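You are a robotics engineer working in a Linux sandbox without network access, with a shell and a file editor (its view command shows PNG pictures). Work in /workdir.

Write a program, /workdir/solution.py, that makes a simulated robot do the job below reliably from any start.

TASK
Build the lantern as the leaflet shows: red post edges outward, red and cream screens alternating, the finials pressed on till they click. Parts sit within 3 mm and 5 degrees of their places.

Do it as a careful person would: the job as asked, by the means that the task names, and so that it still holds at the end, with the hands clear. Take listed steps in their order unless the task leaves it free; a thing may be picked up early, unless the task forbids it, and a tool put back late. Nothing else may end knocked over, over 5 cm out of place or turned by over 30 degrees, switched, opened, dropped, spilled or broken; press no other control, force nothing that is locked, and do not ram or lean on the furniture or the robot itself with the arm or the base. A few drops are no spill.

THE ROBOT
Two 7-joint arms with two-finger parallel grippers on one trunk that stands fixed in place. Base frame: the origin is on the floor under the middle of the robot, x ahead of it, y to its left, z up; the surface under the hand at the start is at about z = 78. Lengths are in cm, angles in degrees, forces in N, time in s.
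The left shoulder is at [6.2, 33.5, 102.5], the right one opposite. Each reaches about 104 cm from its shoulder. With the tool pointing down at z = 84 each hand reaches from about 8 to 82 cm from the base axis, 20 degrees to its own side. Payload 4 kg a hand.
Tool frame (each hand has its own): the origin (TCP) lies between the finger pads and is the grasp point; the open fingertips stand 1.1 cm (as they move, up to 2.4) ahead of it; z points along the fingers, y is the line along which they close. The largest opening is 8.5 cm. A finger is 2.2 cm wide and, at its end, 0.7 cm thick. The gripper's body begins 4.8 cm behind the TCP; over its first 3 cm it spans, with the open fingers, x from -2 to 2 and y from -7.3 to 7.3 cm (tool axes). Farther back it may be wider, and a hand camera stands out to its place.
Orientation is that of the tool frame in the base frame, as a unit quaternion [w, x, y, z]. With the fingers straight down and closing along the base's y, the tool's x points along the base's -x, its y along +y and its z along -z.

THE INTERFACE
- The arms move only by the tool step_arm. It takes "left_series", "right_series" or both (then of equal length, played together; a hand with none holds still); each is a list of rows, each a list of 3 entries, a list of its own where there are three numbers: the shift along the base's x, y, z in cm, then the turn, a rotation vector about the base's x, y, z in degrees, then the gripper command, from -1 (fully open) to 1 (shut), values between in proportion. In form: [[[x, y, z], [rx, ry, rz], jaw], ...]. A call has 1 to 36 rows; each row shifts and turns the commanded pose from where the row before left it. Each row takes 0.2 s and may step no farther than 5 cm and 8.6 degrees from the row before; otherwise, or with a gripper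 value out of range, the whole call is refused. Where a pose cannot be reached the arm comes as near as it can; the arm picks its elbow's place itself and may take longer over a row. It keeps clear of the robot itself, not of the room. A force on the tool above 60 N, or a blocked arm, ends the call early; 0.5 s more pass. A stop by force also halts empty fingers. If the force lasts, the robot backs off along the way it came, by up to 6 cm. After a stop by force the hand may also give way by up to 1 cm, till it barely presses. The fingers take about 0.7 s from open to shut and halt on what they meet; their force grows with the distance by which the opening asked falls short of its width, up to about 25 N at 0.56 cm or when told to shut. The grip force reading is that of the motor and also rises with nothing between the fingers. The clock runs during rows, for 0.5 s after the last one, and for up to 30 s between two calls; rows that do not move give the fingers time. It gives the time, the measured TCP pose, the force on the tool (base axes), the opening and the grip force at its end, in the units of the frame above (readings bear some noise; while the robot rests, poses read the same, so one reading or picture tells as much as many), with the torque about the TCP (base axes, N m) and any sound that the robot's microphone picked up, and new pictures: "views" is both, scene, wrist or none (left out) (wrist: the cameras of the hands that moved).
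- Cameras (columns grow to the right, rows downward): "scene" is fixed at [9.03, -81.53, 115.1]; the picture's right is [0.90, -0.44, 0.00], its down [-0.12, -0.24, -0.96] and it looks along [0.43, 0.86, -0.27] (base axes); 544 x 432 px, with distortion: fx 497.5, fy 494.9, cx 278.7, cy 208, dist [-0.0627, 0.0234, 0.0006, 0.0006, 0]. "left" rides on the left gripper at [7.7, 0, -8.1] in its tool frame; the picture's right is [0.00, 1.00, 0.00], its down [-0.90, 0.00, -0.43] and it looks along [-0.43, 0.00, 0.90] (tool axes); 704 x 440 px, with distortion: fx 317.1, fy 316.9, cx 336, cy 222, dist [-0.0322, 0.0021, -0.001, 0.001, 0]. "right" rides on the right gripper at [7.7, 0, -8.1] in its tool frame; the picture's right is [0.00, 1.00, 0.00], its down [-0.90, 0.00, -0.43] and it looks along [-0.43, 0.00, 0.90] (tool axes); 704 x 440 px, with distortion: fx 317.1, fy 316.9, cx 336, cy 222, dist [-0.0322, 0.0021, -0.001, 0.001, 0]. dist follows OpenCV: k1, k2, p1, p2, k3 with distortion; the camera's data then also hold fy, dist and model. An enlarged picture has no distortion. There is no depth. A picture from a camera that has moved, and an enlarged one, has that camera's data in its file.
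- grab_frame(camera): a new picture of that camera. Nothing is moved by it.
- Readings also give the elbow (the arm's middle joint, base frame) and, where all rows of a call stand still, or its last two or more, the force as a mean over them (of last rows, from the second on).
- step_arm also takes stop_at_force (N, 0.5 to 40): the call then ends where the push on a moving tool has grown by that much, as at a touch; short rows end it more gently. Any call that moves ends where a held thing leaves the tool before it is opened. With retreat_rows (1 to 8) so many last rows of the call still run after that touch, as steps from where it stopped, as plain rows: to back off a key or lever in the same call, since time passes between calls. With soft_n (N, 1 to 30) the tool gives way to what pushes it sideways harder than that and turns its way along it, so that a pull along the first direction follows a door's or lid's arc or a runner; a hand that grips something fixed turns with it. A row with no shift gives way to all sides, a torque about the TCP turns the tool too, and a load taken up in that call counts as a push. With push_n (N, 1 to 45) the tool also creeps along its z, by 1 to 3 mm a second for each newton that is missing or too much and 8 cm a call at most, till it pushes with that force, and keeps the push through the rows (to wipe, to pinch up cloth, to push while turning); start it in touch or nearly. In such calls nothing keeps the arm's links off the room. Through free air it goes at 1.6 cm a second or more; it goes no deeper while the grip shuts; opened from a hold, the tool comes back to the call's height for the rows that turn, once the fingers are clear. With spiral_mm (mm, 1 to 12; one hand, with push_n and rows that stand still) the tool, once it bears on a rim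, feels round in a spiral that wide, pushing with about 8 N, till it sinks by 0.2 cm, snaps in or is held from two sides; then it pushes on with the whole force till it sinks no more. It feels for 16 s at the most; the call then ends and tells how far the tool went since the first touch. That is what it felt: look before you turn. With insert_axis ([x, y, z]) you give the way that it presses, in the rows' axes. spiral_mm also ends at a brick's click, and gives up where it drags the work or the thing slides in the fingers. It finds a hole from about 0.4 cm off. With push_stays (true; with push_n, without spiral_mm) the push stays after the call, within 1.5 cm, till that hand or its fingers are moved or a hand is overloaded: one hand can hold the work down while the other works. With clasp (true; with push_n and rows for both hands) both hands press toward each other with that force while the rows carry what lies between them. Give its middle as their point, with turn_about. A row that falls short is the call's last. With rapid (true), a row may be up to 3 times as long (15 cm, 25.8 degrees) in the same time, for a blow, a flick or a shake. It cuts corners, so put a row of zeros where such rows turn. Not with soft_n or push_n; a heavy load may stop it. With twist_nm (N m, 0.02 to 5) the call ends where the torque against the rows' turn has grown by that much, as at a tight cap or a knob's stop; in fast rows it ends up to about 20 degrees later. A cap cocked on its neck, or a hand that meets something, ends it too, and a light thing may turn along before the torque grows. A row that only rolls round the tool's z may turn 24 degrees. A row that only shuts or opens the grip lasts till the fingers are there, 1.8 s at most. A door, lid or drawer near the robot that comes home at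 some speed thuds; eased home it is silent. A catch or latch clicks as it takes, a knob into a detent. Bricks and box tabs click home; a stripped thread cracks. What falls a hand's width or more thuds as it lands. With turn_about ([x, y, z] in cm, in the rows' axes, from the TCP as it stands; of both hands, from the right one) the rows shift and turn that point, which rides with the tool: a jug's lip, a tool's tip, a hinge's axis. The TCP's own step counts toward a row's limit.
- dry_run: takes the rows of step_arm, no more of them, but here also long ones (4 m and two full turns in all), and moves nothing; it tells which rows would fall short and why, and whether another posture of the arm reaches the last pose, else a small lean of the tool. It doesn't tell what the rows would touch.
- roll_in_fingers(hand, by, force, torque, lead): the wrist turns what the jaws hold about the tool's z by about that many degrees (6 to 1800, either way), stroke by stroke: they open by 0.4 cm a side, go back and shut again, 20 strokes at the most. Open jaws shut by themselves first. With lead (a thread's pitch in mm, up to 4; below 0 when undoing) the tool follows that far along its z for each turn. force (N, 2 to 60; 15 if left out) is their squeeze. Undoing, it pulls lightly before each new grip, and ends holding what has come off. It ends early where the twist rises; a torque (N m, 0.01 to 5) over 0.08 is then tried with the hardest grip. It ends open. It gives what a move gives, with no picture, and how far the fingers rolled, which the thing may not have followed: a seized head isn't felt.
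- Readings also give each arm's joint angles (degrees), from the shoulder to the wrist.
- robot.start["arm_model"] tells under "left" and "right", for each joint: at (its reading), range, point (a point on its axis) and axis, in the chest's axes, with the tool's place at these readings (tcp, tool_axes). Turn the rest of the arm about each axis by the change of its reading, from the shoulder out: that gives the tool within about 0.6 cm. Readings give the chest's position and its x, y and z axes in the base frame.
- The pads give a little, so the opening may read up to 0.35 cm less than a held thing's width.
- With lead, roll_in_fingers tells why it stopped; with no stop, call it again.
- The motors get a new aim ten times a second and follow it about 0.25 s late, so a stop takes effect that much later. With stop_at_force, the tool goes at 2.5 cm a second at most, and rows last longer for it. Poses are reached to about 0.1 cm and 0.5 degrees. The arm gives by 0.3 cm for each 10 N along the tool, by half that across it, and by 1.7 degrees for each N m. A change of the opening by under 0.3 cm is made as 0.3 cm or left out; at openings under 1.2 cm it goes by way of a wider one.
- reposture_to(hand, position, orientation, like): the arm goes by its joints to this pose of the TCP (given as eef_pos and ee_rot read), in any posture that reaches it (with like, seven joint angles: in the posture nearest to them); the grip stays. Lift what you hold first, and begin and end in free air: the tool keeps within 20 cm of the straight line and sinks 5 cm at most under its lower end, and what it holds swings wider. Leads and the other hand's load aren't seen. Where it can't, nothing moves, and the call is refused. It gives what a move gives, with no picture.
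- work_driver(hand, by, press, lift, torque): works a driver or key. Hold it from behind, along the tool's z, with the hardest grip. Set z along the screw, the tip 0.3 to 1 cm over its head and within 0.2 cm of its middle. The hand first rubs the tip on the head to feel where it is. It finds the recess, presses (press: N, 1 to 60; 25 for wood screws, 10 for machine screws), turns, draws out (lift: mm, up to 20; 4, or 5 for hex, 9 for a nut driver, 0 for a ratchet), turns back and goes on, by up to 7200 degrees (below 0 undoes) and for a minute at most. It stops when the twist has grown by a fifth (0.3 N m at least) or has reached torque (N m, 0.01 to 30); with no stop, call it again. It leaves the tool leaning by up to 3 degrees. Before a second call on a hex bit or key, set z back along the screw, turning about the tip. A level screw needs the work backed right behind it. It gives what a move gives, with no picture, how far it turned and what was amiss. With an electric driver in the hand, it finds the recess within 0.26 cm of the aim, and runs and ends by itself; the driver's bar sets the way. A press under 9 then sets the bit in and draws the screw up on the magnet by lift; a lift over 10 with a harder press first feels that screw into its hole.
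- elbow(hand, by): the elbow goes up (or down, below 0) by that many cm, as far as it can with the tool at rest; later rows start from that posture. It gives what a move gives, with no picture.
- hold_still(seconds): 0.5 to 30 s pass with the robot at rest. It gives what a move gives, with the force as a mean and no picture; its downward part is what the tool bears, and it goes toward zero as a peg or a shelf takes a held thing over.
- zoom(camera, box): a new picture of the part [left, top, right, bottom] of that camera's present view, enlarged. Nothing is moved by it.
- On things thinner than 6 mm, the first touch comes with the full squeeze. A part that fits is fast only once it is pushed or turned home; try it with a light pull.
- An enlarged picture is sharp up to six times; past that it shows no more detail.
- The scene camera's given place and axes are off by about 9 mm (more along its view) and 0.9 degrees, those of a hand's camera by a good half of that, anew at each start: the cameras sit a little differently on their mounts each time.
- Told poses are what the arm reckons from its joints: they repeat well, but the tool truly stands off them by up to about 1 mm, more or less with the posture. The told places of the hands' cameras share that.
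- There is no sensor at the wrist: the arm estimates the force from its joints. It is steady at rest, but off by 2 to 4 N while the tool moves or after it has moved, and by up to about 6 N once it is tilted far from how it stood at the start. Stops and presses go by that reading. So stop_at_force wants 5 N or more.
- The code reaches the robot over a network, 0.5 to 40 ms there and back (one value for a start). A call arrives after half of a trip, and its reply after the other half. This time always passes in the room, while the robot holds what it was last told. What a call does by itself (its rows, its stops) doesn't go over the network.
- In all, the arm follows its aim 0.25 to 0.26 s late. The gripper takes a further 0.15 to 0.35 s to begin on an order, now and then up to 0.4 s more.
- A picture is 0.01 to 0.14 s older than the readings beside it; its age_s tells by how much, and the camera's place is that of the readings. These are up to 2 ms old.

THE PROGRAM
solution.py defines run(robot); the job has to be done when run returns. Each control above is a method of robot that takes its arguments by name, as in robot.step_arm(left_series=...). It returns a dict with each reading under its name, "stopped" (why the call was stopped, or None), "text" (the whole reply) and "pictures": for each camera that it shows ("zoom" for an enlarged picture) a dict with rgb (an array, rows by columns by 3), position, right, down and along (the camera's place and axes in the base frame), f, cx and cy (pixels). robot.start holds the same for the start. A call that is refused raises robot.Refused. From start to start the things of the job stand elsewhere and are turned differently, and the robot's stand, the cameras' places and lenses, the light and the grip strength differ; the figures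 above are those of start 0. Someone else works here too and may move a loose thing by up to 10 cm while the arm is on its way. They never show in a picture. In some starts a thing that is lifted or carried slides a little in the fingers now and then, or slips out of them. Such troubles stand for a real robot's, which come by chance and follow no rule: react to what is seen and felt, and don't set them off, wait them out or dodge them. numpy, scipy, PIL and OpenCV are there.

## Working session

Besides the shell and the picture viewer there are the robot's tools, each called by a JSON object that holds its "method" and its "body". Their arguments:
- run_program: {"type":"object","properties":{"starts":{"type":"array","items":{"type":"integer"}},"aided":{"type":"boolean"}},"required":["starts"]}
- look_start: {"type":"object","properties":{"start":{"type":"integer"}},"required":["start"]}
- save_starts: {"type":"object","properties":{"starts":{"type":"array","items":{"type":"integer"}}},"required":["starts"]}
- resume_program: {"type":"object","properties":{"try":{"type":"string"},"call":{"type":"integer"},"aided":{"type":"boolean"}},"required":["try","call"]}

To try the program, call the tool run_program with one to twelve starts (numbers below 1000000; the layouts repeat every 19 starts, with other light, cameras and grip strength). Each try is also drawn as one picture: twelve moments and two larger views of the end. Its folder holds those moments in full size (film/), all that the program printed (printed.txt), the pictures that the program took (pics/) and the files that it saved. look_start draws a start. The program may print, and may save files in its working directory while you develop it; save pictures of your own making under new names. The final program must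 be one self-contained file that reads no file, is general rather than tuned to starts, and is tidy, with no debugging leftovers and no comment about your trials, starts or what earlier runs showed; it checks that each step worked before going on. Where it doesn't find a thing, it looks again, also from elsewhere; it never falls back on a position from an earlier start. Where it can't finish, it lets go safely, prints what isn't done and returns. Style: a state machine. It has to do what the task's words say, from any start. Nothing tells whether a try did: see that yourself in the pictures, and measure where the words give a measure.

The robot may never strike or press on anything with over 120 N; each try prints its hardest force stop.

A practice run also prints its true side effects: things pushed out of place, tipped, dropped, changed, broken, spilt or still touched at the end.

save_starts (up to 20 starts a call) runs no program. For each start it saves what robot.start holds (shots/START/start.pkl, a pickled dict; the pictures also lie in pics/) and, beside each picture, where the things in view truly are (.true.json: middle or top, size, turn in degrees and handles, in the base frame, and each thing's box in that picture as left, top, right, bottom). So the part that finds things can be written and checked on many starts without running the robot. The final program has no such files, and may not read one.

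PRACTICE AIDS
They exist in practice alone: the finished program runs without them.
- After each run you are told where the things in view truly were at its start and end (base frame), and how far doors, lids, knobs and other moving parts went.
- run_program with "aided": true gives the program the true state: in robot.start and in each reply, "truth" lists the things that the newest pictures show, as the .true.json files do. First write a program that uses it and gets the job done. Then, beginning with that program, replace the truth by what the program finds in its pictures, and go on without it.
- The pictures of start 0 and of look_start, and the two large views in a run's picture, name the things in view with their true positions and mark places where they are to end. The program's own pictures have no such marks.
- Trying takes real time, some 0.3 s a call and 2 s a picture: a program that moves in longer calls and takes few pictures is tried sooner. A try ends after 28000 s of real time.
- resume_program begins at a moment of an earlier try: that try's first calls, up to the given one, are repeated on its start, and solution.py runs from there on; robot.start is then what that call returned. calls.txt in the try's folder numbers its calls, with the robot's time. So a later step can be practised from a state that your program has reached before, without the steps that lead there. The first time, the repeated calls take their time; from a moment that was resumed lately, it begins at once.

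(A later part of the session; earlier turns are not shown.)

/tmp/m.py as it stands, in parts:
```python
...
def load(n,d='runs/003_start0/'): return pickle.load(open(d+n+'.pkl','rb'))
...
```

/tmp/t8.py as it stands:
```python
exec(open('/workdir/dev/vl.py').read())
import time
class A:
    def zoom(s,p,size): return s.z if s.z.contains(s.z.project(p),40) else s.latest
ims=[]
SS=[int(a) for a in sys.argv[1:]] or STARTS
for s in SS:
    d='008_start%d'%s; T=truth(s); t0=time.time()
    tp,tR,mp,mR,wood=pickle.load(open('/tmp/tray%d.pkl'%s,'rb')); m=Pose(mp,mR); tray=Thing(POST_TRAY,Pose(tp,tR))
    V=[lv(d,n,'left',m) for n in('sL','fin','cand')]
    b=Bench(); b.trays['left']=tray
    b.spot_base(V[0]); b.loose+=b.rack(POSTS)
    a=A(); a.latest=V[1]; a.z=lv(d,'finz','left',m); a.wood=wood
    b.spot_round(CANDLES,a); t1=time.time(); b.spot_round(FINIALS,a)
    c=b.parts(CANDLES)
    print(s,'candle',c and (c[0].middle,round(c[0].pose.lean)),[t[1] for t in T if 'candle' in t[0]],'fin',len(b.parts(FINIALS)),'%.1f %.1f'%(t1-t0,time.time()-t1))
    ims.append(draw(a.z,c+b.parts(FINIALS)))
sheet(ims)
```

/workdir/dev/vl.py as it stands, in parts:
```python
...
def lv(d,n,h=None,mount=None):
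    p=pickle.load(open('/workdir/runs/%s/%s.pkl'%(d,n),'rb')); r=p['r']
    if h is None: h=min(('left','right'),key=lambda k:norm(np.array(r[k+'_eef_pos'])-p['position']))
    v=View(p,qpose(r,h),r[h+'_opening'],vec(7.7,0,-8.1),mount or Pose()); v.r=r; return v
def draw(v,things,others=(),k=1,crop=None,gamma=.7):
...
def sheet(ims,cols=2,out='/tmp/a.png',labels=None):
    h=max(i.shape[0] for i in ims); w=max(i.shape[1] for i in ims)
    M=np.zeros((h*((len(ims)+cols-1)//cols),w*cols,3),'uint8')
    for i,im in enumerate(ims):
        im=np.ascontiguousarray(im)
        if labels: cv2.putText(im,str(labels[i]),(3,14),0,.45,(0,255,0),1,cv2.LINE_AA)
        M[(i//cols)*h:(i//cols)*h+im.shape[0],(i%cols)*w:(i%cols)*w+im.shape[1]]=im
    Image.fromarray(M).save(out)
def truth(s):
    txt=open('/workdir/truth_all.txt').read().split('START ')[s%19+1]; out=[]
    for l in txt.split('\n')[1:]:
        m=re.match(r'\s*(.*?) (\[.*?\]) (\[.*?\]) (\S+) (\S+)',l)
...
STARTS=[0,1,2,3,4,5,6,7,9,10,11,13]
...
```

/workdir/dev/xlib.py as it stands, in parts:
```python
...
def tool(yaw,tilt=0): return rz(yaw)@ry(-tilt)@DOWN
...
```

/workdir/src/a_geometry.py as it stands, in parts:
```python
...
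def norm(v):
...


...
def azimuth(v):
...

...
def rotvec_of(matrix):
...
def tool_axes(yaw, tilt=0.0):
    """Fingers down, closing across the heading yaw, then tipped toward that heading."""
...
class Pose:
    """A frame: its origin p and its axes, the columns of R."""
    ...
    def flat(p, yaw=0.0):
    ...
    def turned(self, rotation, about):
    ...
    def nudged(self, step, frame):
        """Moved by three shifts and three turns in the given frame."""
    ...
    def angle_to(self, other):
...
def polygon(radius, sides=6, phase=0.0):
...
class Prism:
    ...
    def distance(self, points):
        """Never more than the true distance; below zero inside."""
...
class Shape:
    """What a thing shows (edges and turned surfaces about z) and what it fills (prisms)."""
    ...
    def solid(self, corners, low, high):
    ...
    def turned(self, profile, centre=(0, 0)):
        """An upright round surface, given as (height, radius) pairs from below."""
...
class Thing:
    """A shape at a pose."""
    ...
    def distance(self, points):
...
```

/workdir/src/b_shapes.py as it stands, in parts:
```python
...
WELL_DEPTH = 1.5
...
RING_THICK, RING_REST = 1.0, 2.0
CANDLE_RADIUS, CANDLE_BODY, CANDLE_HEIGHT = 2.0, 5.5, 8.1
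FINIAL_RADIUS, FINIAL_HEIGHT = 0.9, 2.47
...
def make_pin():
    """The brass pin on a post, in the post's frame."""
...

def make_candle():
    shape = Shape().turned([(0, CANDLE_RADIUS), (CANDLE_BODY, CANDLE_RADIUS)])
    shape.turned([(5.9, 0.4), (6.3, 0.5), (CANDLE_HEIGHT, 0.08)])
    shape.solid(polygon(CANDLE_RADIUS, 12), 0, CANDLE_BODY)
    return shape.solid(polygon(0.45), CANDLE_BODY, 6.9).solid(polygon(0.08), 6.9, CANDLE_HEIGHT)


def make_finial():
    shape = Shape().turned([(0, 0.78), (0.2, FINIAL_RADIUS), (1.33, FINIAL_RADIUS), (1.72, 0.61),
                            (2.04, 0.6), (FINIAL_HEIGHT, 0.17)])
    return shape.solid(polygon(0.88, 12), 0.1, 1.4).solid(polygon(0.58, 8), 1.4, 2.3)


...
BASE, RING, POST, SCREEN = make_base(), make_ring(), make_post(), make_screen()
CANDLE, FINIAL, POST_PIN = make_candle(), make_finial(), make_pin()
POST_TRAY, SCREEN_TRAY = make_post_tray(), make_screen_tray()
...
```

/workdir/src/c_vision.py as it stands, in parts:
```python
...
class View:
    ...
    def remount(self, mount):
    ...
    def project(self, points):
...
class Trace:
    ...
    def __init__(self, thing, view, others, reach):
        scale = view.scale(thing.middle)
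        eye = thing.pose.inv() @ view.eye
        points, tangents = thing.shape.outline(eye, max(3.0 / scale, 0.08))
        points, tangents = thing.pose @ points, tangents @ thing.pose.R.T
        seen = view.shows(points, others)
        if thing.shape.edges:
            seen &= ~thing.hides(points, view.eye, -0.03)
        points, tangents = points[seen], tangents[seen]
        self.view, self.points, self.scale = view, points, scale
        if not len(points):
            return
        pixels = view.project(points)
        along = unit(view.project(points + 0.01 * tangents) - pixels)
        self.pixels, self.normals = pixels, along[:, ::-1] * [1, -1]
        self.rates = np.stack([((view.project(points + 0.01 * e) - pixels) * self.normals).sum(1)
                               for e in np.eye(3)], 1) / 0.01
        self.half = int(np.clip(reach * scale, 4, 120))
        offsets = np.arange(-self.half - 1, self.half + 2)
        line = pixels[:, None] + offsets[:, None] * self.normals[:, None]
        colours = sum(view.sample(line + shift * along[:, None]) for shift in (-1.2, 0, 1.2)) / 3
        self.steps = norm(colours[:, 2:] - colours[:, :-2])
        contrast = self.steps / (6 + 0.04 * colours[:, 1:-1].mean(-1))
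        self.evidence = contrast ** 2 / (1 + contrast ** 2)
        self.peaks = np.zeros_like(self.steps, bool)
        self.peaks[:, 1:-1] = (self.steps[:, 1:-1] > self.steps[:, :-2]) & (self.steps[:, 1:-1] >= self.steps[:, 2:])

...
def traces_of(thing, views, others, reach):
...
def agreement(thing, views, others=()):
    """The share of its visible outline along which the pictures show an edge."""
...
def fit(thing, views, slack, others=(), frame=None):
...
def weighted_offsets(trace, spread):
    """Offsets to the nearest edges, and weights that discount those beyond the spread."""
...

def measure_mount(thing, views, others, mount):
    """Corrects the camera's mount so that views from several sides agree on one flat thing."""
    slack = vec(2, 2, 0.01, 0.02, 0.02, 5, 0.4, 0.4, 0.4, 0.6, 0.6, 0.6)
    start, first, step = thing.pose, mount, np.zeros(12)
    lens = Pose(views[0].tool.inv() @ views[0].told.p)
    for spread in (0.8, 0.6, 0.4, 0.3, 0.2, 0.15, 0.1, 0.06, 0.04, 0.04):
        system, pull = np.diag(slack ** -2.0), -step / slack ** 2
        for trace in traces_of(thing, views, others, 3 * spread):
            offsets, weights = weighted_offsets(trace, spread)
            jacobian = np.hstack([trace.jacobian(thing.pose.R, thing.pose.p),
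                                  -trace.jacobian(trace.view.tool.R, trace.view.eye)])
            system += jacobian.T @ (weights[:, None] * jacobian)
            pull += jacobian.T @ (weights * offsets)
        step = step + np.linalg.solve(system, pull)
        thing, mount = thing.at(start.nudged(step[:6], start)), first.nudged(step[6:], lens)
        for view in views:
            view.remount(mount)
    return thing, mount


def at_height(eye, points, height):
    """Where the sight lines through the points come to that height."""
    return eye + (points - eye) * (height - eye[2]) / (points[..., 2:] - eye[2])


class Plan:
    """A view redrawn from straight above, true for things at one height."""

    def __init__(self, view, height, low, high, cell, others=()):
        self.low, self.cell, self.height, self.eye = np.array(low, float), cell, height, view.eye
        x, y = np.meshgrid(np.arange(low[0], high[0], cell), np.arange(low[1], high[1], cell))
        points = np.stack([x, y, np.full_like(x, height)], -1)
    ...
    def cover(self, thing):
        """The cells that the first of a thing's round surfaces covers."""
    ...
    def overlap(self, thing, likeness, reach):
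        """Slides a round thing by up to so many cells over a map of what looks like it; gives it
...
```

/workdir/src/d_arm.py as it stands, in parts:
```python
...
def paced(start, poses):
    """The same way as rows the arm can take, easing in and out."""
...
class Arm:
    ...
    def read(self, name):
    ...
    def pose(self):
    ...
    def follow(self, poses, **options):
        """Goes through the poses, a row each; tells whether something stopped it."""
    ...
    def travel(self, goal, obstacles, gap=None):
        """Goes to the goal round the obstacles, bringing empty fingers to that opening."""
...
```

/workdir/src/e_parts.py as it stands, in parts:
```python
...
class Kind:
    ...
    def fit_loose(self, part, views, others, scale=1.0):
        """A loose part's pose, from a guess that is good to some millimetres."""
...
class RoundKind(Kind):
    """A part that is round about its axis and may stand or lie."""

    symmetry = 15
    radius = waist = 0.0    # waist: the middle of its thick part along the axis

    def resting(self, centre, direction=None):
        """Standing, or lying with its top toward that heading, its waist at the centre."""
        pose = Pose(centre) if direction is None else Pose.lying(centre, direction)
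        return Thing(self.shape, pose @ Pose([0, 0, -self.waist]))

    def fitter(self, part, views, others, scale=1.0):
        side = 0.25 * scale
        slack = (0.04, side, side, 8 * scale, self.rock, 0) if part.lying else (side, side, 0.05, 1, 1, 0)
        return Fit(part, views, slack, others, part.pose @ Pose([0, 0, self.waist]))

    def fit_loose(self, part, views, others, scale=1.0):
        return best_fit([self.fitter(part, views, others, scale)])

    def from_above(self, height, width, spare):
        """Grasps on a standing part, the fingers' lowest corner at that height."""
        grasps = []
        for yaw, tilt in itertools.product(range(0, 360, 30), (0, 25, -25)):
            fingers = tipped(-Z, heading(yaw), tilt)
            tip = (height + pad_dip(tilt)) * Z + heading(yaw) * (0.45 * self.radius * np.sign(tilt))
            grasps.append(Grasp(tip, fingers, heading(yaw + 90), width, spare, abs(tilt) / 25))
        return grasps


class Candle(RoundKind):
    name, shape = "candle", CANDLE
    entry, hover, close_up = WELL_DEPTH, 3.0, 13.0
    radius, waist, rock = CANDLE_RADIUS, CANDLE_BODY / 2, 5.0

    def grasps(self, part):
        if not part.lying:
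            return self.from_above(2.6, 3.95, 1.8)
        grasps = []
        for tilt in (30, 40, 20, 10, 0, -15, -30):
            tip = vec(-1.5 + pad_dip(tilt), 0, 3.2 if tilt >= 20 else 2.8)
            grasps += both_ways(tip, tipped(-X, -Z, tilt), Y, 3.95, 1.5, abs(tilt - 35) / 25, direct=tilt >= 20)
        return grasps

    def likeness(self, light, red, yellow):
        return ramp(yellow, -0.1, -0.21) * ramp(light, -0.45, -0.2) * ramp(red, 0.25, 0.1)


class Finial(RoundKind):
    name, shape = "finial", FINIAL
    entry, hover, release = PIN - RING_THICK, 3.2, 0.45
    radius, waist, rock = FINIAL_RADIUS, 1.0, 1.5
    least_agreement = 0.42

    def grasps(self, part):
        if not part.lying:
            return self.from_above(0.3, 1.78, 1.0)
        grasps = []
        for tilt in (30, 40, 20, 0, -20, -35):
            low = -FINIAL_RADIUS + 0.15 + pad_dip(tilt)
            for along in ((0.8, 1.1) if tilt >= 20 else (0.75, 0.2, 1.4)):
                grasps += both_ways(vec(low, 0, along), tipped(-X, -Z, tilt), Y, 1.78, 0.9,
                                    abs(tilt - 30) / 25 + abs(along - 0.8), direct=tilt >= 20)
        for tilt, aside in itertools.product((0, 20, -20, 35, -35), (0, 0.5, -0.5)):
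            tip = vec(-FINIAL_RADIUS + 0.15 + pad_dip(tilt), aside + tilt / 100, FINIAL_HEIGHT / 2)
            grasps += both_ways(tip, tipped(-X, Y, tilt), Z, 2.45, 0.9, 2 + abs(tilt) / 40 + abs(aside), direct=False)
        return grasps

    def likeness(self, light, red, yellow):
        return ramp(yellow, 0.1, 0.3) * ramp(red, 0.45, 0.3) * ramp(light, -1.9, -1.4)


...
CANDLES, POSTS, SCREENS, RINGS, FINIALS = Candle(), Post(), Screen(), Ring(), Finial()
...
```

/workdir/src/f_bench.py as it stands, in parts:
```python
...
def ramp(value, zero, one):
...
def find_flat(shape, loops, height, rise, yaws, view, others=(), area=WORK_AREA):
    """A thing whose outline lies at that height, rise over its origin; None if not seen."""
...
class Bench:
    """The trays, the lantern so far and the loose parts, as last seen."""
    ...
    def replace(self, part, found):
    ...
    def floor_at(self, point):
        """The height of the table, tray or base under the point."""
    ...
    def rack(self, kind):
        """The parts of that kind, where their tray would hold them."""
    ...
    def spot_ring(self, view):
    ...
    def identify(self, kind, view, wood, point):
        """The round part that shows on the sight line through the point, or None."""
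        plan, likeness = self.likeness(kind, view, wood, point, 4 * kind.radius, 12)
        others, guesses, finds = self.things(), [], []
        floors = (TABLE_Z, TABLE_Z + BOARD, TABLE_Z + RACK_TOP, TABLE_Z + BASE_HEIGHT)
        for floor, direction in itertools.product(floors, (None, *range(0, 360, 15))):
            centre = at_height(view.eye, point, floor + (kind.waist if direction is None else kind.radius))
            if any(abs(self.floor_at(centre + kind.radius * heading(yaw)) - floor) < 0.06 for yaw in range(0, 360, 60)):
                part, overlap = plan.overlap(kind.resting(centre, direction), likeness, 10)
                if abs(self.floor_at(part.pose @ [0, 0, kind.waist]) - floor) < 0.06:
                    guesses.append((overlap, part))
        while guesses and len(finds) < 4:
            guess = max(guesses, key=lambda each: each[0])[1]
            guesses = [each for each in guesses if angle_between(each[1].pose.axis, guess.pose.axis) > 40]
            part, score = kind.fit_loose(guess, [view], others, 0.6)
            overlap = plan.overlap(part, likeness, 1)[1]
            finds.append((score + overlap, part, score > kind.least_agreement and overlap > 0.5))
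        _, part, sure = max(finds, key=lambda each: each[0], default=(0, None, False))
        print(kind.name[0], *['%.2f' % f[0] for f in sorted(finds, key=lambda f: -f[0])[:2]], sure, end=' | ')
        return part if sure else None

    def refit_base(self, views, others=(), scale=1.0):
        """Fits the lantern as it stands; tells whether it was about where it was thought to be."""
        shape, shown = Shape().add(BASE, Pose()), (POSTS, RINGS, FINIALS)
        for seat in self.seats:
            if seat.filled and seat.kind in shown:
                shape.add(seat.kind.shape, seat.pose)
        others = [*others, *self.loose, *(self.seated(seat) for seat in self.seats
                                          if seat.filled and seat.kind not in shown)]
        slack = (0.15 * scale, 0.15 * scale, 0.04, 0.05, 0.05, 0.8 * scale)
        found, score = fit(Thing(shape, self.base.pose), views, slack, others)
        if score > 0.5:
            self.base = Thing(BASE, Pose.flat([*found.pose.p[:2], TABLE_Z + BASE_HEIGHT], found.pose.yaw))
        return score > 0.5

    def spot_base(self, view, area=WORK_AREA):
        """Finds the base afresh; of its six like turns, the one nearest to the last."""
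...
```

View /tmp/a.png

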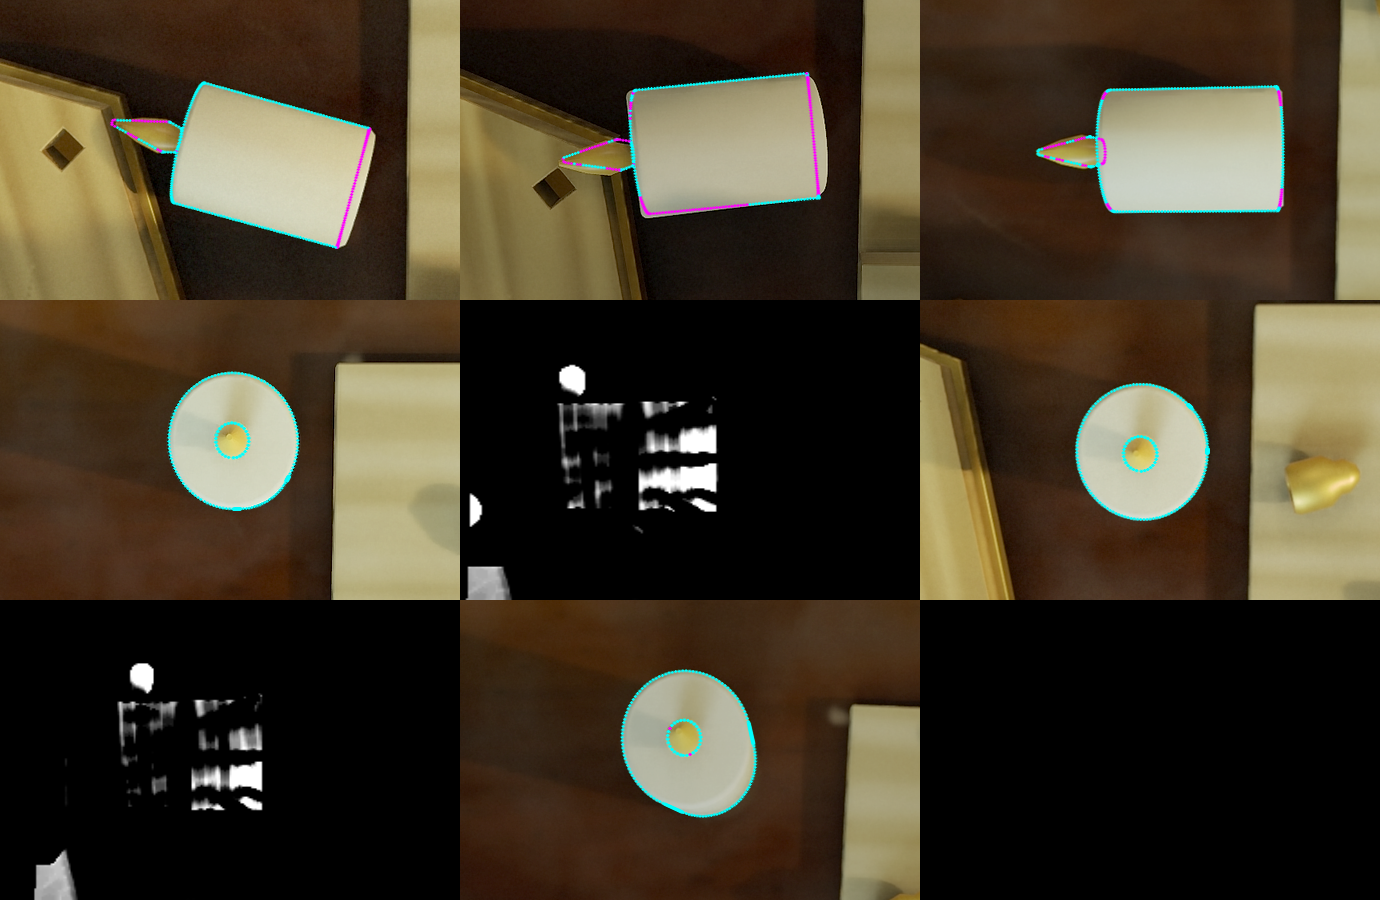

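```bash
cd /workdir; cat > /tmp/t10.py <<'E'
exec(open('/workdir/dev/vl.py').read())
for s in (10,0,6,11,7,1):
    d='008_start%d'%s; T=truth(s)
    tp,tR,mp,mR,wood=pickle.load(open('/tmp/tray%d.pkl'%s,'rb')); m=Pose(mp,mR); tray=Thing(POST_TRAY,Pose(tp,tR))
    V=[lv(d,n,'left',m) for n in('sL','fin','cand','finz','candz')]
    c=[t for t in T if 'candle' in t[0]][0]
    b=Bench(); b.trays['left']=tray
    part=b.identify(CANDLES,V[-1],wood,c[1])
    out=[]
    for L in (5.3,5.5,5.7,5.9,6.1):
        sh=Shape().turned([(0,2),(L,2)]).solid(polygon(2,12),0,L)
        t,sc=fit(Thing(sh,part.pose),V,(.3,.3,.3,3,3,0))
        out.append('%.1f: %.2f z%.2f l%.0f'%(L,sc,t.pose.p[2],t.pose.lean))
    print(s,*out,sep=' | ')
E
python3 /tmp/t10.py
```

```text
c 1.47 1.28 True | 10 | 5.3: 0.75 z80.28 l94 | 5.5: 0.89 z80.42 l96 | 5.7: 0.97 z80.14 l93 | 5.9: 0.76 z80.23 l94 | 6.1: 0.75 z80.23 l93
c 1.55 1.43 True | 0 | 5.3: 0.72 z80.36 l93 | 5.5: 0.78 z80.46 l95 | 5.7: 0.87 z80.28 l92 | 5.9: 0.78 z80.24 l92 | 6.1: 0.77 z80.33 l92
c 1.92 0.77 True | 6 | 5.3: 1.00 z78.39 l0 | 5.5: 1.00 z78.21 l0 | 5.7: 1.00 z78.02 l1 | 5.9: 1.00 z77.82 l1 | 6.1: 0.99 z77.61 l2
c 1.90 0.76 True | 11 | 5.3: 0.96 z78.32 l1 | 5.5: 0.98 z78.12 l1 | 5.7: 0.96 z77.95 l1 | 5.9: 0.94 z77.75 l1 | 6.1: 0.89 z77.65 l1
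c 1.88 0.73 True | 7 | 5.3: 0.99 z78.42 l0 | 5.5: 0.99 z78.30 l0 | 5.7: 1.00 z78.18 l0 | 5.9: 1.00 z78.05 l1 | 6.1: 0.95 z77.82 l1
c 1.78 0.85 True | 1 | 5.3: 0.99 z79.10 l0 | 5.5: 0.99 z78.92 l0 | 5.7: 0.99 z78.74 l0 | 5.9: 0.98 z78.56 l0 | 6.1: 0.95 z78.37 l0
```

```bash
cd /workdir; python3 - <<'E'
p='src/b_shapes.py'; s=open(p).read()
s=s.replace("2.0, 5.5, 8.1","2.0, 5.7, 8.1").replace("shape.turned([(5.9, 0.4), (6.3, 0.5), (CANDLE_HEIGHT, 0.08)])","shape.turned([(6.2, 0.45), (6.5, 0.5), (CANDLE_HEIGHT, 0.08)])")
open(p,'w').write(s)
p='src/e_parts.py'; s=open(p).read()
s=s.replace('''        slack = (0.04, side, side, 8 * scale, self.rock, 0) if part.lying else (side, side, 0.05, 1, 1, 0)
''','''        lying = (0.04 * self.rock, side, side, 8 * scale, self.rock, 0)
        slack = lying if part.lying else (side, side, 0.05, 1, 1, 0)
''')
s=s.replace("    radius = waist = 0.0    # waist: the middle of its thick part along the axis\n","    radius = waist = 0.0    # waist: the middle of its thick part along the axis\n    rock = 0.0              # how far its top may be propped up as it lies\n")
s=s.replace("CANDLE_BODY / 2, 5.0","CANDLE_BODY / 2, 7.0").replace("FINIAL_RADIUS, 1.0, 1.5","FINIAL_RADIUS, 1.0, 1.0")
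s=s.replace("    entry, hover, close_up = WELL_DEPTH, 3.0, 13.0\n","    entry, hover, close_up, least_agreement = WELL_DEPTH, 3.0, 13.0, 0.65\n")
open(p,'w').write(s)
p='src/f_bench.py'; s=open(p).read()
s=s.replace('''                if abs(self.floor_at(part.pose @ [0, 0, kind.waist]) - floor) < 0.06:
''','''                centre = part.pose @ [0, 0, kind.waist]
                free = all(other.distance(centre) > 0.6 * kind.radius for other in others if other.shape is POST)
                if free and abs(self.floor_at(centre) - floor) < 0.06:
''')
s=s.replace("overlap > 0.5))","overlap > 0.62))")
open(p,'w').write(s)
E
python3 /tmp/t8.py  | sed 's/ f [0-9. ]*True |//g' | cut -c1-200
```

```text
c 1.47 1.36 True | 0 candle (array([39.445,  7.886, 80.3  ]), 87) [array([39.5,  8.4, 80. ])] fin 6 0.6 2.1
c 1.82 1.03 True | 1 candle (array([38.126, 14.591, 82.859]), 0) [array([37.8, 14.6, 82.8])] fin 6 0.7 2.2
c 1.61 0.86 True | 2 candle (array([42.633, 16.97 , 82.849]), 0) [array([42.4, 17. , 82.8])] fin 6 0.6 2.1
c 1.73 0.92 True | 3 candle (array([41.994, 21.667, 82.844]), 0) [array([41.9, 21.9, 82.8])] fin 6 0.6 2.1
c 1.66 1.54 True | 4 candle (array([41.196,  7.703, 80.614]), 85) [array([41.2,  8.5, 80.6])] fin 6 0.6 2.1
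c 1.67 1.04 True | 5 candle (array([35.715, 17.175, 82.844]), 0) [array([35.7, 17.4, 82.8])] fin 6 0.6 2.0
c 1.17 1.13 False | c 1.24 1.16 False | c 1.36 1.33 False | c 0.98 0.94 False | c 1.04 0.91 False | 6 candle [] [array([28.9,  5.6, 82. ])] fin 6 1.4 1.8
c 1.79 1.02 True | f 1.44 1.04 False | f 0.51 0.50 False | f 0.65 0.60 False | f 0.58 0.56 False | f 0.58 0.55 False | 7 candle (array([34.503, 10.356, 82.06 ]), 0) [array([34.6, 10.4, 82. ])] fin 5 0
c 1.66 1.06 True | 9 candle (array([41.349, 14.714, 82.842]), 0) [array([41.5, 15.2, 82.8])] fin 6 0.6 2.1
c 1.37 1.21 True | 10 candle (array([52.811,  2.042, 80.124]), 89) [array([52.8,  3. , 80. ])] fin 6 0.6 2.3
c 1.09 1.06 False | c 1.35 1.30 False | c 0.81 0.80 False | c 0.81 0.76 False | c 0.83 0.74 False | 11 candle [] [array([35.9,  5.4, 82. ])] fin 6 1.5 2.2
c 1.80 0.96 True | 13 candle (array([43.888, 16.262, 82.848]), 0) [array([43.7, 15.9, 82.8])] fin 6 0.6 2.3
```

```bash
cd /workdir; python3 - <<'E'
p='src/e_parts.py'; s=open(p).read()
s=s.replace("        side = 0.25 * scale\n","        side = 0.28 * self.radius * scale\n")
open(p,'w').write(s)
p='src/f_bench.py'; s=open(p).read()
s=s.replace('''            guess = max(guesses, key=lambda each: each[0])[1]
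''','''            guess = max(guesses, key=lambda each: (not each[1].lying, each[0]))[1]
''')
s=s.replace("overlap > 0.62))","overlap > kind.least_overlap))")
open(p,'w').write(s)
p='src/e_parts.py'; s=open(p).read()
s=s.replace("    least_agreement = 0.42\n","    least_agreement, least_overlap = 0.42, 0.6\n").replace("    entry, hover, close_up, least_agreement = WELL_DEPTH, 3.0, 13.0, 0.65\n","    entry, hover, close_up = WELL_DEPTH, 3.0, 13.0\n    least_agreement, least_overlap = 0.65, 0.5\n")
open(p,'w').write(s)
E
python3 /tmp/t8.py  | sed 's/ f [0-9. ]*True |//g' | cut -c1-200
```

```text
c 1.40 1.38 False | c 1.37 1.34 False | c 1.01 0.87 False | c 0.84 0.83 False | c False | 0 candle [] [array([39.5,  8.4, 80. ])] fin 6 1.4 2.1
c 1.82 1.05 True | 1 candle (array([38.125, 14.59 , 82.857]), 0) [array([37.8, 14.6, 82.8])] fin 6 0.6 2.2
c 1.62 0.87 True | 2 candle (array([42.633, 16.97 , 82.851]), 0) [array([42.4, 17. , 82.8])] fin 6 0.6 2.1
c 1.73 0.92 True | 3 candle (array([41.991, 21.667, 82.848]), 0) [array([41.9, 21.9, 82.8])] fin 6 0.6 2.0
c 1.89 1.71 True | 4 candle (array([41.128,  8.368, 80.558]), 84) [array([41.2,  8.5, 80.6])] fin 6 0.5 2.1
c 1.67 1.06 True | 5 candle (array([35.715, 17.177, 82.846]), 0) [array([35.7, 17.4, 82.8])] fin 6 0.6 2.0
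c 1.69 1.18 True | 6 candle (array([28.732,  5.719, 82.047]), 0) [array([28.9,  5.6, 82. ])] fin 6 0.5 1.8
c 1.79 1.03 True | f 1.44 1.04 False | f 0.51 0.50 False | f 0.63 0.59 False | f 0.58 0.56 False | f 0.58 0.56 False | 7 candle (array([34.5  , 10.347, 82.056]), 0) [array([34.6, 10.4, 82. ])] fin 5 0
c 1.66 1.07 True | 9 candle (array([41.344, 14.722, 82.852]), 0) [array([41.5, 15.2, 82.8])] fin 6 0.6 2.0
c 1.37 1.20 True | 10 candle (array([52.801,  2.088, 80.213]), 88) [array([52.8,  3. , 80. ])] fin 6 0.5 2.0
c 1.13 1.11 False | c 1.35 1.33 False | c 0.83 0.81 False | c 0.90 0.89 False | c 0.83 0.82 False | 11 candle [] [array([35.9,  5.4, 82. ])] fin 6 1.3 1.9
c 1.80 0.96 True | 13 candle (array([43.887, 16.261, 82.847]), 0) [array([43.7, 15.9, 82.8])] fin 6 0.6 2.1
```

```bash
cd /workdir; cat > /tmp/t10.py <<'E'
exec(open('/workdir/dev/vl.py').read())
ims=[]
for s in (11,10,0):
    d='008_start%d'%s; T=truth(s)
    tp,tR,mp,mR,wood=pickle.load(open('/tmp/tray%d.pkl'%s,'rb')); m=Pose(mp,mR); tray=Thing(POST_TRAY,Pose(tp,tR))
    V=[lv(d,n,'left',m) for n in('sL','fin','cand','finz','candz')]
    c=[t for t in T if 'candle' in t[0]][0]
    b=Bench(); b.trays['left']=tray;b.spot_base(V[0])
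    part=b.identify(CANDLES,V[-1],wood,c[1])
    for v in (V[1],V[3]):
        plan,like=b.likeness(CANDLES,v,wood,c[1],8,12)
        print(agreement(part,[v]),plan.overlap(part,like,1)[1],part.middle)
        ims+=[draw(v,[part],crop=(c[1],300,300),k=1 if v is V[3] else 2),cv2.resize(np.uint8(np.stack([like,plan.cover(part),plan.valid*.5],-1)*255),(300,300))]
sheet(ims,4)
E
python3 /tmp/t10.py
```

```text
c 1.89 0.81 True | 0.7740660905838013 0.8005256652832031 [35.907  5.203 82.06 ]
0.4528200030326843 0.7555478811264038 [35.907  5.203 82.06 ]
c 1.56 1.43 True | 0.8716081380844116 0.7479284405708313 [52.802  3.299 80.059]
0.732725977897644 0.6432605981826782 [52.802  3.299 80.059]
c 1.67 1.58 True | 0.8065478205680847 0.8123968839645386 [39.659  8.637 80.297]
0.6202288866043091 0.7577131390571594 [39.659  8.637 80.297]
```

View /tmp/a.png

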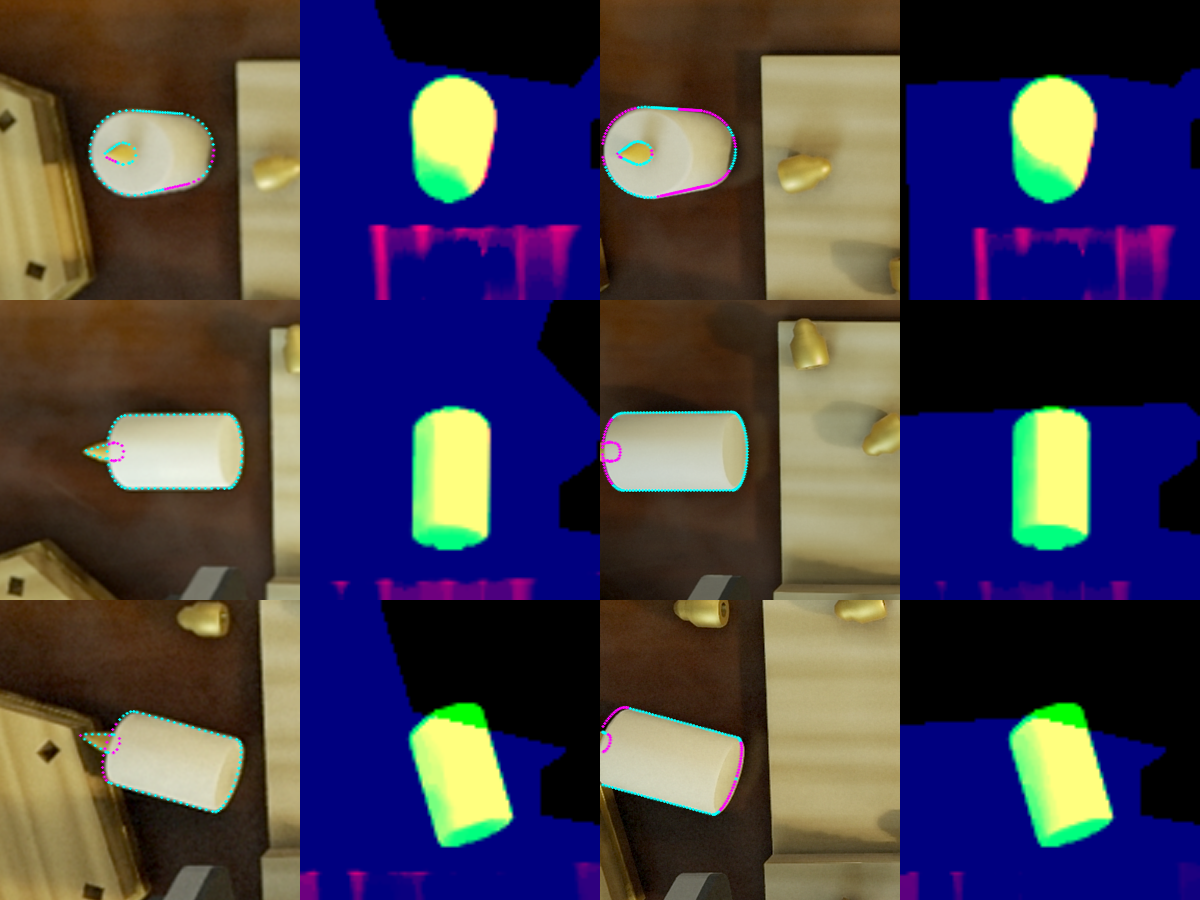

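```bash
cd /workdir; python3 - <<'E'
p='src/c_vision.py'; s=open(p).read()
s=s.replace("        if thing.shape.edges:\n            seen &=","        if thing.shape is not FINIAL:\n            seen &=")
open(p,'w').write(s)
p='src/b_shapes.py'; s=open(p).read()
old=s[s.index('def make_candle'):s.index('def make_finial')]
new='''def make_flame():
    shape = Shape().turned([(6.2, 0.45), (6.5, 0.5), (CANDLE_HEIGHT, 0.08)])
    return shape.solid(polygon(0.42), CANDLE_BODY, 6.8).solid(polygon(0.08), 6.8, CANDLE_HEIGHT)


def make_candle():
    shape = Shape().turned([(0, CANDLE_RADIUS), (CANDLE_BODY, CANDLE_RADIUS)])
    return shape.solid(polygon(CANDLE_RADIUS, 12), 0, CANDLE_BODY).add(make_flame(), Pose())


'''
s=s.replace(old,new).replace("CANDLE, FINIAL, POST_PIN = make_candle(), make_finial(), make_pin()","CANDLE, FLAME, FINIAL, POST_PIN = make_candle(), make_flame(), make_finial(), make_pin()")
open(p,'w').write(s)
p='src/f_bench.py'; s=open(p).read()
s=s.replace("part, score = kind.fit_loose(guess, [view], others, 0.6)","part, score = kind.fit_loose(guess, [view], others, 0.8)")
s=s.replace("            finds.append((score + overlap, part,","            flame = agreement(Thing(FLAME, part.pose), [view], [*others, part]) if kind is CANDLES else 0\n            finds.append((score + overlap + flame / 2, part,")
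open(p,'w').write(s)
p='src/e_parts.py'; s=open(p).read()
s=s.replace("least_agreement, least_overlap = 0.65, 0.5","least_agreement, least_overlap = 0.6, 0.5").replace("least_agreement, least_overlap = 0.42, 0.6","least_agreement, least_overlap = 0.42, 0.55")
s=s.replace("ramp(yellow, -0.1, -0.21) * ramp(light, -0.45, -0.2)","ramp(yellow, -0.09, -0.2) * ramp(light, -0.55, -0.25)")
open(p,'w').write(s)
E
python3 /tmp/t8.py  | sed 's/ f [0-9. ]*True |//g' | cut -c1-200; python3 /tmp/t10.py | cut -c1-20
```

```text
c 1.75 1.40 True | 0 candle (array([39.749,  8.686, 80.038]), 91) [array([39.5,  8.4, 80. ])] fin 6 0.7 2.4
c 2.16 1.22 True | 1 candle (array([38.125, 14.59 , 82.857]), 0) [array([37.8, 14.6, 82.8])] fin 6 0.7 2.3
c 1.93 0.92 True | 2 candle (array([42.633, 16.971, 82.851]), 0) [array([42.4, 17. , 82.8])] fin 6 0.7 2.4
c 1.48 1.36 False | c 2.19 1.06 True | 3 candle (array([41.991, 21.667, 82.848]), 0) [array([41.9, 21.9, 82.8])] fin 6 1.0 2.5
c 1.90 1.86 True | 4 candle (array([41.122,  8.387, 80.599]), 84) [array([41.2,  8.5, 80.6])] fin 6 0.7 2.6
c 2.08 1.13 True | 5 candle (array([35.715, 17.177, 82.847]), 0) [array([35.7, 17.4, 82.8])] fin 6 0.7 2.5
c 2.00 1.16 True | 6 candle (array([28.732,  5.722, 82.051]), 1) [array([28.9,  5.6, 82. ])] fin 6 0.7 2.4
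c 2.25 1.13 True | f 1.44 1.04 False | f 0.51 0.51 False | f 0.67 0.66 False | f 0.59 0.59 False | f 0.58 0.57 False | 7 candle (array([34.501, 10.347, 82.055]), 0) [array([34.6, 10.4, 82. ])] fin 5 0
c 2.01 1.07 True | 9 candle (array([41.343, 14.724, 82.853]), 0) [array([41.5, 15.2, 82.8])] fin 6 0.8 2.7
c 1.39 1.34 True | 10 candle (array([52.797,  2.135, 80.247]), 87) [array([52.8,  3. , 80. ])] fin 6 0.8 2.8
c 1.98 1.17 True | 11 candle (array([35.975,  5.265, 82.052]), 0) [array([35.9,  5.4, 82. ])] fin 6 0.8 2.7
c 2.22 1.10 True | 13 candle (array([43.887, 16.261, 82.847]), 0) [array([43.7, 15.9, 82.8])] fin 6 0.8 2.7
c 2.29 0.98 True | 0
0.5791158676147461 0
c 1.82 1.50 True | 0
0.8238742351531982 0
c 1.91 1.65 True | 0
0.6619505286216736 0
```

```bash
cd /workdir; python3 - <<'E'
p='src/f_bench.py'; s=open(p).read()
old=s[s.index("            finds.append((score + overlap + flame / 2, part,"):s.index("    def refit_base")]
new='''            finds.append((score + overlap + flame / 2, part))
        match, part = max(finds, key=lambda each: each[0], default=(0, None))
        return part if match > kind.least_match else None

'''
s=s.replace(old,new); open(p,'w').write(s)
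p='src/e_parts.py'; s=open(p).read()
s=s.replace("least_agreement, least_overlap = 0.6, 0.5","least_match = 1.55").replace("least_agreement, least_overlap = 0.42, 0.55","least_agreement, least_match = 0.42, 1.2")
open(p,'w').write(s)
E
cat > /tmp/t.py <<'E'
exec(open('/workdir/dev/vl.py').read())
L=vec(6.2,33.5); R=vec(6.2,-33.5)
for s in range(19):
    T=truth(s); b=[t for t in T if 'base' in t[0]][0][1]; sc=[t[1] for t in T if 'screen' in t[0]]; po=[t[1] for t in T if 'post' in t[0]]; c=[t[1] for t in T if 'candle' in t[0]]; rg=[t[1] for t in T if 'ring' in t[0]]
    print(s,'base',b[:2],'dL %.1f dR %.1f'%(norm(b[:2]-L),norm(b[:2]-R)),'scr %.1f'%max(norm(x[:2]-R) for x in sc),'post %.1f'%max(norm(x[:2]-L) for x in po),'ptray',np.mean(po,0)[:2].round(0),'candle',c and c[0][:2],'ring',rg[0][:2])
# tray vs ring calibration
mR=pickle.load(open('/tmp/mR.pkl','rb')) if 0 else None
for s in (0,1,2,5,10):
    d='008_start%d'%s
    V=[lv(d,n,'right') for n in('sR','cR0','cR1','cR2','cR3')]
    b=Bench(); tray=find_flat(SCREEN_TRAY,[SCREEN_BOARD],78.8,.8,range(-30,31,2),V[0]); b.trays['right']=tray
    oth=b.rack(SCREENS)+[Thing(RING,tray.pose@Pose.flat([0,0,2],90))]
    t1,m1=measure_mount(tray,V,oth,Pose()); a1=agreement(t1,V,oth)
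    b.trays['right']=t1; b.spot_ring(V[1]); ring=b.loose[0]; ring=ring.at(Pose.flat([*ring.pose.p[:2],80],ring.pose.yaw))
    r2,m2=measure_mount(ring,V,b.rack(SCREENS),Pose())
    pt=vec(0,0,10)
    print(s,'%.2f'%a1,(m1.inv()@pt-m2.inv()@pt),rotvec_of(m1.R@m2.R.T),(t1.pose.inv()@r2.pose).p,(t1.pose.inv()@r2.pose).yaw)
E
python3 /tmp/t.py
```

```text
0 base [44.6 -2.9] dL 52.9 dR 49.1 scr 56.5 post 51.2 ptray [52. 25.] candle [39.5  8.4] ring [ 40.1 -27.8]
1 base [52.5 -8.2] dL 62.3 dR 52.8 scr 60.8 post 58.3 ptray [59. 21.] candle [37.8 14.6] ring [ 45.1 -33.3]
2 base [41.6 -2.2] dL 50.3 dR 47.3 scr 56.1 post 51.1 ptray [52. 25.] candle [42.4 17. ] ring [ 39.3 -26. ]
3 base [51.7 -0.9] dL 57.0 dR 56.0 scr 56.2 post 51.2 ptray [52. 25.] candle [41.9 21.9] ring [ 40.1 -29.2]
4 base [47.3 -2.3] dL 54.5 dR 51.6 scr 57.1 post 51.2 ptray [52. 25.] candle [41.2  8.5] ring [ 40.2 -25.5]
5 base [44.8 -2.2] dL 52.6 dR 49.7 scr 55.8 post 51.2 ptray [52. 25.] candle [35.7 17.4] ring [ 39.7 -28.1]
6 base [50.1 -6.9] dL 59.7 dR 51.3 scr 50.0 post 48.3 ptray [46. 20.] candle [28.9  5.6] ring [ 34.4 -34.2]
7 base [50.8 -0.3] dL 56.0 dR 55.6 scr 56.0 post 52.8 ptray [54. 26.] candle [34.6 10.4] ring [ 39.6 -28.1]
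8 base [55.  -1.8] dL 60.2 dR 58.2 scr 60.5 post 55.9 ptray [56. 25.] candle [44.7 20. ] ring [ 44.4 -28.1]
9 base [51.1 -2.1] dL 57.3 dR 54.8 scr 55.9 post 51.2 ptray [52. 25.] candle [41.5 15.2] ring [ 39.3 -26.4]
10 base [68.2 -6.7] dL 73.9 dR 67.5 scr 69.8 post 67.0 ptray [66. 20.] candle [52.8  3. ] ring [ 54.  -32.1]
11 base [39.2 -9.1] dL 53.9 dR 41.0 scr 55.8 post 52.9 ptray [52. 20.] candle [35.9  5.4] ring [ 40.1 -33.8]
12 base [43.  -1.4] dL 50.7 dR 48.8 scr 56.3 post 51.2 ptray [52. 25.] candle [32.  22.4] ring [ 39.4 -25.2]
13 base [55.6 -6.6] dL 63.6 dR 56.2 scr 65.1 post 62.2 ptray [62. 20.] candle [43.7 15.9] ring [ 49.3 -34.4]
14 base [48.5 -2. ] dL 55.2 dR 52.7 scr 56.0 post 51.2 ptray [52. 25.] candle [34.1 14.8] ring [ 39.4 -27. ]
15 base [53.2 -1.9] dL 58.8 dR 56.6 scr 56.3 post 51.1 ptray [52. 25.] candle [36.4 15.3] ring [ 39.9 -27.2]
16 base [48.1 -2.1] dL 55.0 dR 52.4 scr 54.8 post 51.2 ptray [52. 25.] candle [32.1 18.7] ring [ 38.8 -30. ]
17 base [46.8 -6.9] dL 57.3 dR 48.5 scr 54.5 post 52.9 ptray [52. 20.] candle [37.7  3. ] ring [ 38.9 -32.8]
18 base [39.5 -1.2] dL 48.1 dR 46.4 scr 55.2 post 51.6 ptray [52. 25.] candle [38.  18.1] ring [ 38.9 -28.1]
0 0.95 [ 0.033 -0.006  0.039] [0.005 0.117 0.049] [ 0.005 -0.007  2.   ] 30.034362161294062
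1 0.97 [0.013 0.014 0.042] [-0.068  0.055 -0.063] [ 0.014 -0.004  2.   ] 29.96859145442474
2 0.65 [-0.167  0.029  0.   ] [-0.007  0.069  0.02 ] [0.199 0.033 2.   ] 30.061470637997623
5 0.96 [ 0.053 -0.012  0.005] [-0.001  0.097  0.008] [-0.009 -0.003  2.   ] 29.987226002264826
10 0.69 [-0.072 -0.099  0.05 ] [-0.052  0.036 -0.021] [ 0.097 -0.106  2.   ] 30.004522880068343
```

```bash
cd /workdir; python3 - <<'E'
p='src/c_vision.py'; s=open(p).read()
old=s[s.index("def measure_mount"):s.index("def at_height")]
new='''def measure_mount(thing, views, others, mount):
    """Corrects the camera's mount so that views from several sides agree on one flat thing.

    The thing is first fitted in each view alone; those fits lead the joint one to the right edges.
    """
    slack = vec(2, 2, 0.01, 0.02, 0.02, 5, 0.4, 0.4, 0.4, 0.6, 0.6, 0.6)
    start, first, step = thing.pose, mount, np.zeros(12)
    lens = Pose(views[0].tool.inv() @ views[0].told.p)
    alone = {view: view.camera.inv() @ fit(thing, [view], (0.6, 0.6, 0.4, 0.5, 0.5, 1.2), others)[0].pose
             for view in views}
    for stage, spread in enumerate((1.0, 0.4, 0.2, 0.1, 0.1, 0.06, 0.04, 0.04)):
        system, pull = np.diag(slack ** -2.0), -step / slack ** 2
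        for trace in traces_of(thing, views, others, 3 * spread):
            view = trace.view
            if stage < 4:
                pixels = view.project(view.camera @ alone[view] @ thing.pose.inv() @ trace.points)
                offsets = ((pixels - trace.pixels) * trace.normals).sum(1)
                weights = 40 / len(offsets) / (1 + (offsets / (spread * trace.scale)) ** 2) ** 2
            else:
                offsets, weights = weighted_offsets(trace, spread)
            jacobian = np.hstack([trace.jacobian(thing.pose.R, thing.pose.p), -trace.jacobian(view.tool.R, view.eye)])
            system += jacobian.T @ (weights[:, None] * jacobian)
            pull += jacobian.T @ (weights * offsets)
        step = step + np.linalg.solve(system, pull)
        thing, mount = thing.at(start.nudged(step[:6], start)), first.nudged(step[6:], lens)
        for view in views:
            view.remount(mount)
    return thing, mount


'''
s=s.replace(old,new); open(p,'w').write(s)
E
cat > /tmp/t.py <<'E'
exec(open('/workdir/dev/vl.py').read())
for s in STARTS:
    d='008_start%d'%s
    V=[lv(d,n,'right') for n in('sR','cR0','cR1','cR2','cR3')]
    b=Bench(); tray=find_flat(SCREEN_TRAY,[SCREEN_BOARD],78.8,.8,range(-30,31,2),V[0]); b.trays['right']=tray
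    oth=b.rack(SCREENS)+[Thing(RING,tray.pose@Pose.flat([0,0,2],90))]
    t1,m1=measure_mount(tray,V,oth,Pose()); a1=agreement(t1,V,oth)
    b.trays['right']=t1; b.spot_ring(V[1]); ring=b.loose[0]; ring=ring.at(Pose.flat([*ring.pose.p[:2],80],ring.pose.yaw))
    r2,m2=measure_mount(ring,V,b.rack(SCREENS),m1)
    pt=vec(0,0,10)
    print(s,'%.2f %.2f'%(a1,agreement(r2,V,b.rack(SCREENS))),(m1.inv()@pt-m2.inv()@pt),rotvec_of(m1.R@m2.R.T),(t1.pose.inv()@r2.pose).p,(t1.pose.inv()@r2.pose).yaw)
E
python3 /tmp/t.py
```

```text
0 0.95 0.89 [ 0.02  -0.004  0.045] [0.001 0.077 0.042] [ 0.005 -0.007  2.   ] 30.030724946933717
1 0.97 0.88 [-0.006  0.001  0.006] [-0.084 -0.081  0.108] [ 0.015 -0.005  2.   ] 30.141862348332637
2 0.63 0.89 [-0.177  0.178  0.052] [-0.015  0.006  0.026] [0.182 0.161 2.   ] 30.01702579627618
3 0.96 0.90 [0.041 0.013 0.023] [-0.025  0.041 -0.021] [-0.015 -0.005  2.   ] 29.98284539174232
4 0.95 0.87 [0.031 0.022 0.013] [-0.035  0.046 -0.051] [-0.008 -0.005  2.   ] 29.936226786647197
5 0.96 0.89 [ 0.043 -0.026  0.008] [0.028 0.061 0.088] [-0.01  -0.004  2.   ] 30.062840529567154
6 0.86 0.83 [ 0.066  0.015 -0.017] [-0.052  0.101  0.002] [-0.016 -0.012  2.   ] 29.987348593384855
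7 0.97 0.92 [-0.015  0.043  0.062] [-0.086 -0.043 -0.147] [-0.005 -0.006  2.   ] 29.880997275987024
9 0.72 0.90 [0.023 0.032 0.025] [-0.055  0.049 -0.211] [-2.066 -0.003  2.001] 29.799216290275837
10 0.94 0.92 [0.007 0.004 0.081] [-0.055  0.069 -0.017] [ 0.003 -0.004  2.   ] 30.013704057051612
11 0.95 0.90 [-0.032  0.006  0.08 ] [ 0.023 -0.045  0.123] [-0.004  0.014  2.   ] 30.14892514645584
13 0.91 0.89 [-0.001  0.063  0.035] [-0.098 -0.018 -0.118] [-0.01   0.016  2.   ] 29.885305161823805
```

```bash
cd /workdir; python3 - <<'E'
import pickle
s=pickle.load(open('shots/0/start.pkl','rb'))
print(s['arm_model']['left']['range']); print(s['arm_model']['right']['range']); print([k for k in s])
E
cat > solution.py <<'E'
E
cat src/[a-f]_*.py > solution.py; cat >> solution.py <<'E'

def run(robot):
    rig=Rig(robot); L=Arm(rig,'left'); R=Arm(rig,'right')
    r=robot.grab_frame(camera='left'); print('grab',[k for k in r if 'left' in k][:3], r['text'][-200:])
    r=robot.zoom(camera='left',box=[0,0,160,100]); print('zoom',[k for k in r if 'left' in k][:3])
    r=robot.dry_run(left_series=[[[0,0,1],[0,0,0],-1]]); print('dry',[k for k in r if 'left' in k][:3], r['text'][-300:])
    R.travel(R.rest,[])
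    L.travel(Pose([47,0,103],tool_axes(0)),[])
    def show(t): print(t,L.read('joint angles'),L.read('elbow'),L.pose.p.round(2),round(azimuth(-L.pose.R[:,0]),1),round(L.pose.angle_to(Pose(R=tool_axes(t))),1),rig.reading['clock'])
    for y in (-20,-30,-40,-50,-60,-70):
        L.follow(paced(L.pose,leg(L.pose,Pose([47,0,103],tool_axes(y))))); show(y)
    L.follow(paced(L.pose,leg(L.pose,Pose([47,0,103],tool_axes(0))))); show(0)
    L.travel(Pose([47,0,103],tool_axes(140)),[]); show(140)
    L.travel(Pose([47,0,103],tool_axes(290)),[]); show(290)
    for y in (310,320,330,340,350):
        L.follow(paced(L.pose,leg(L.pose,Pose([47,0,103],tool_axes(y))))); show(y)
E
```

```text
[[-175.0, 175.0], [-126.0, 126.0], [-175.0, 175.0], [2.0, 145.0], [-175.0, 175.0], [-117.0, 117.0], [-175.0, 175.0]]
[[-175.0, 175.0], [-126.0, 126.0], [-175.0, 175.0], [2.0, 145.0], [-175.0, 175.0], [-117.0, 117.0], [-175.0, 175.0]]
['stopped', 'text', 'clock', 'left_eef_pos', 'left_ee_rot', 'left_wrist_force', 'left_wrist_torque', 'left_opening', 'left_gripper_force', 'left_joint angles', 'left_elbow', 'right_eef_pos', 'right_ee_rot', 'right_wrist_force', 'right_wrist_torque', 'right_opening', 'right_gripper_force', 'right_joint angles', 'right_elbow', 'chest position', 'chest axes', 'pictures', 'arm_model']
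```

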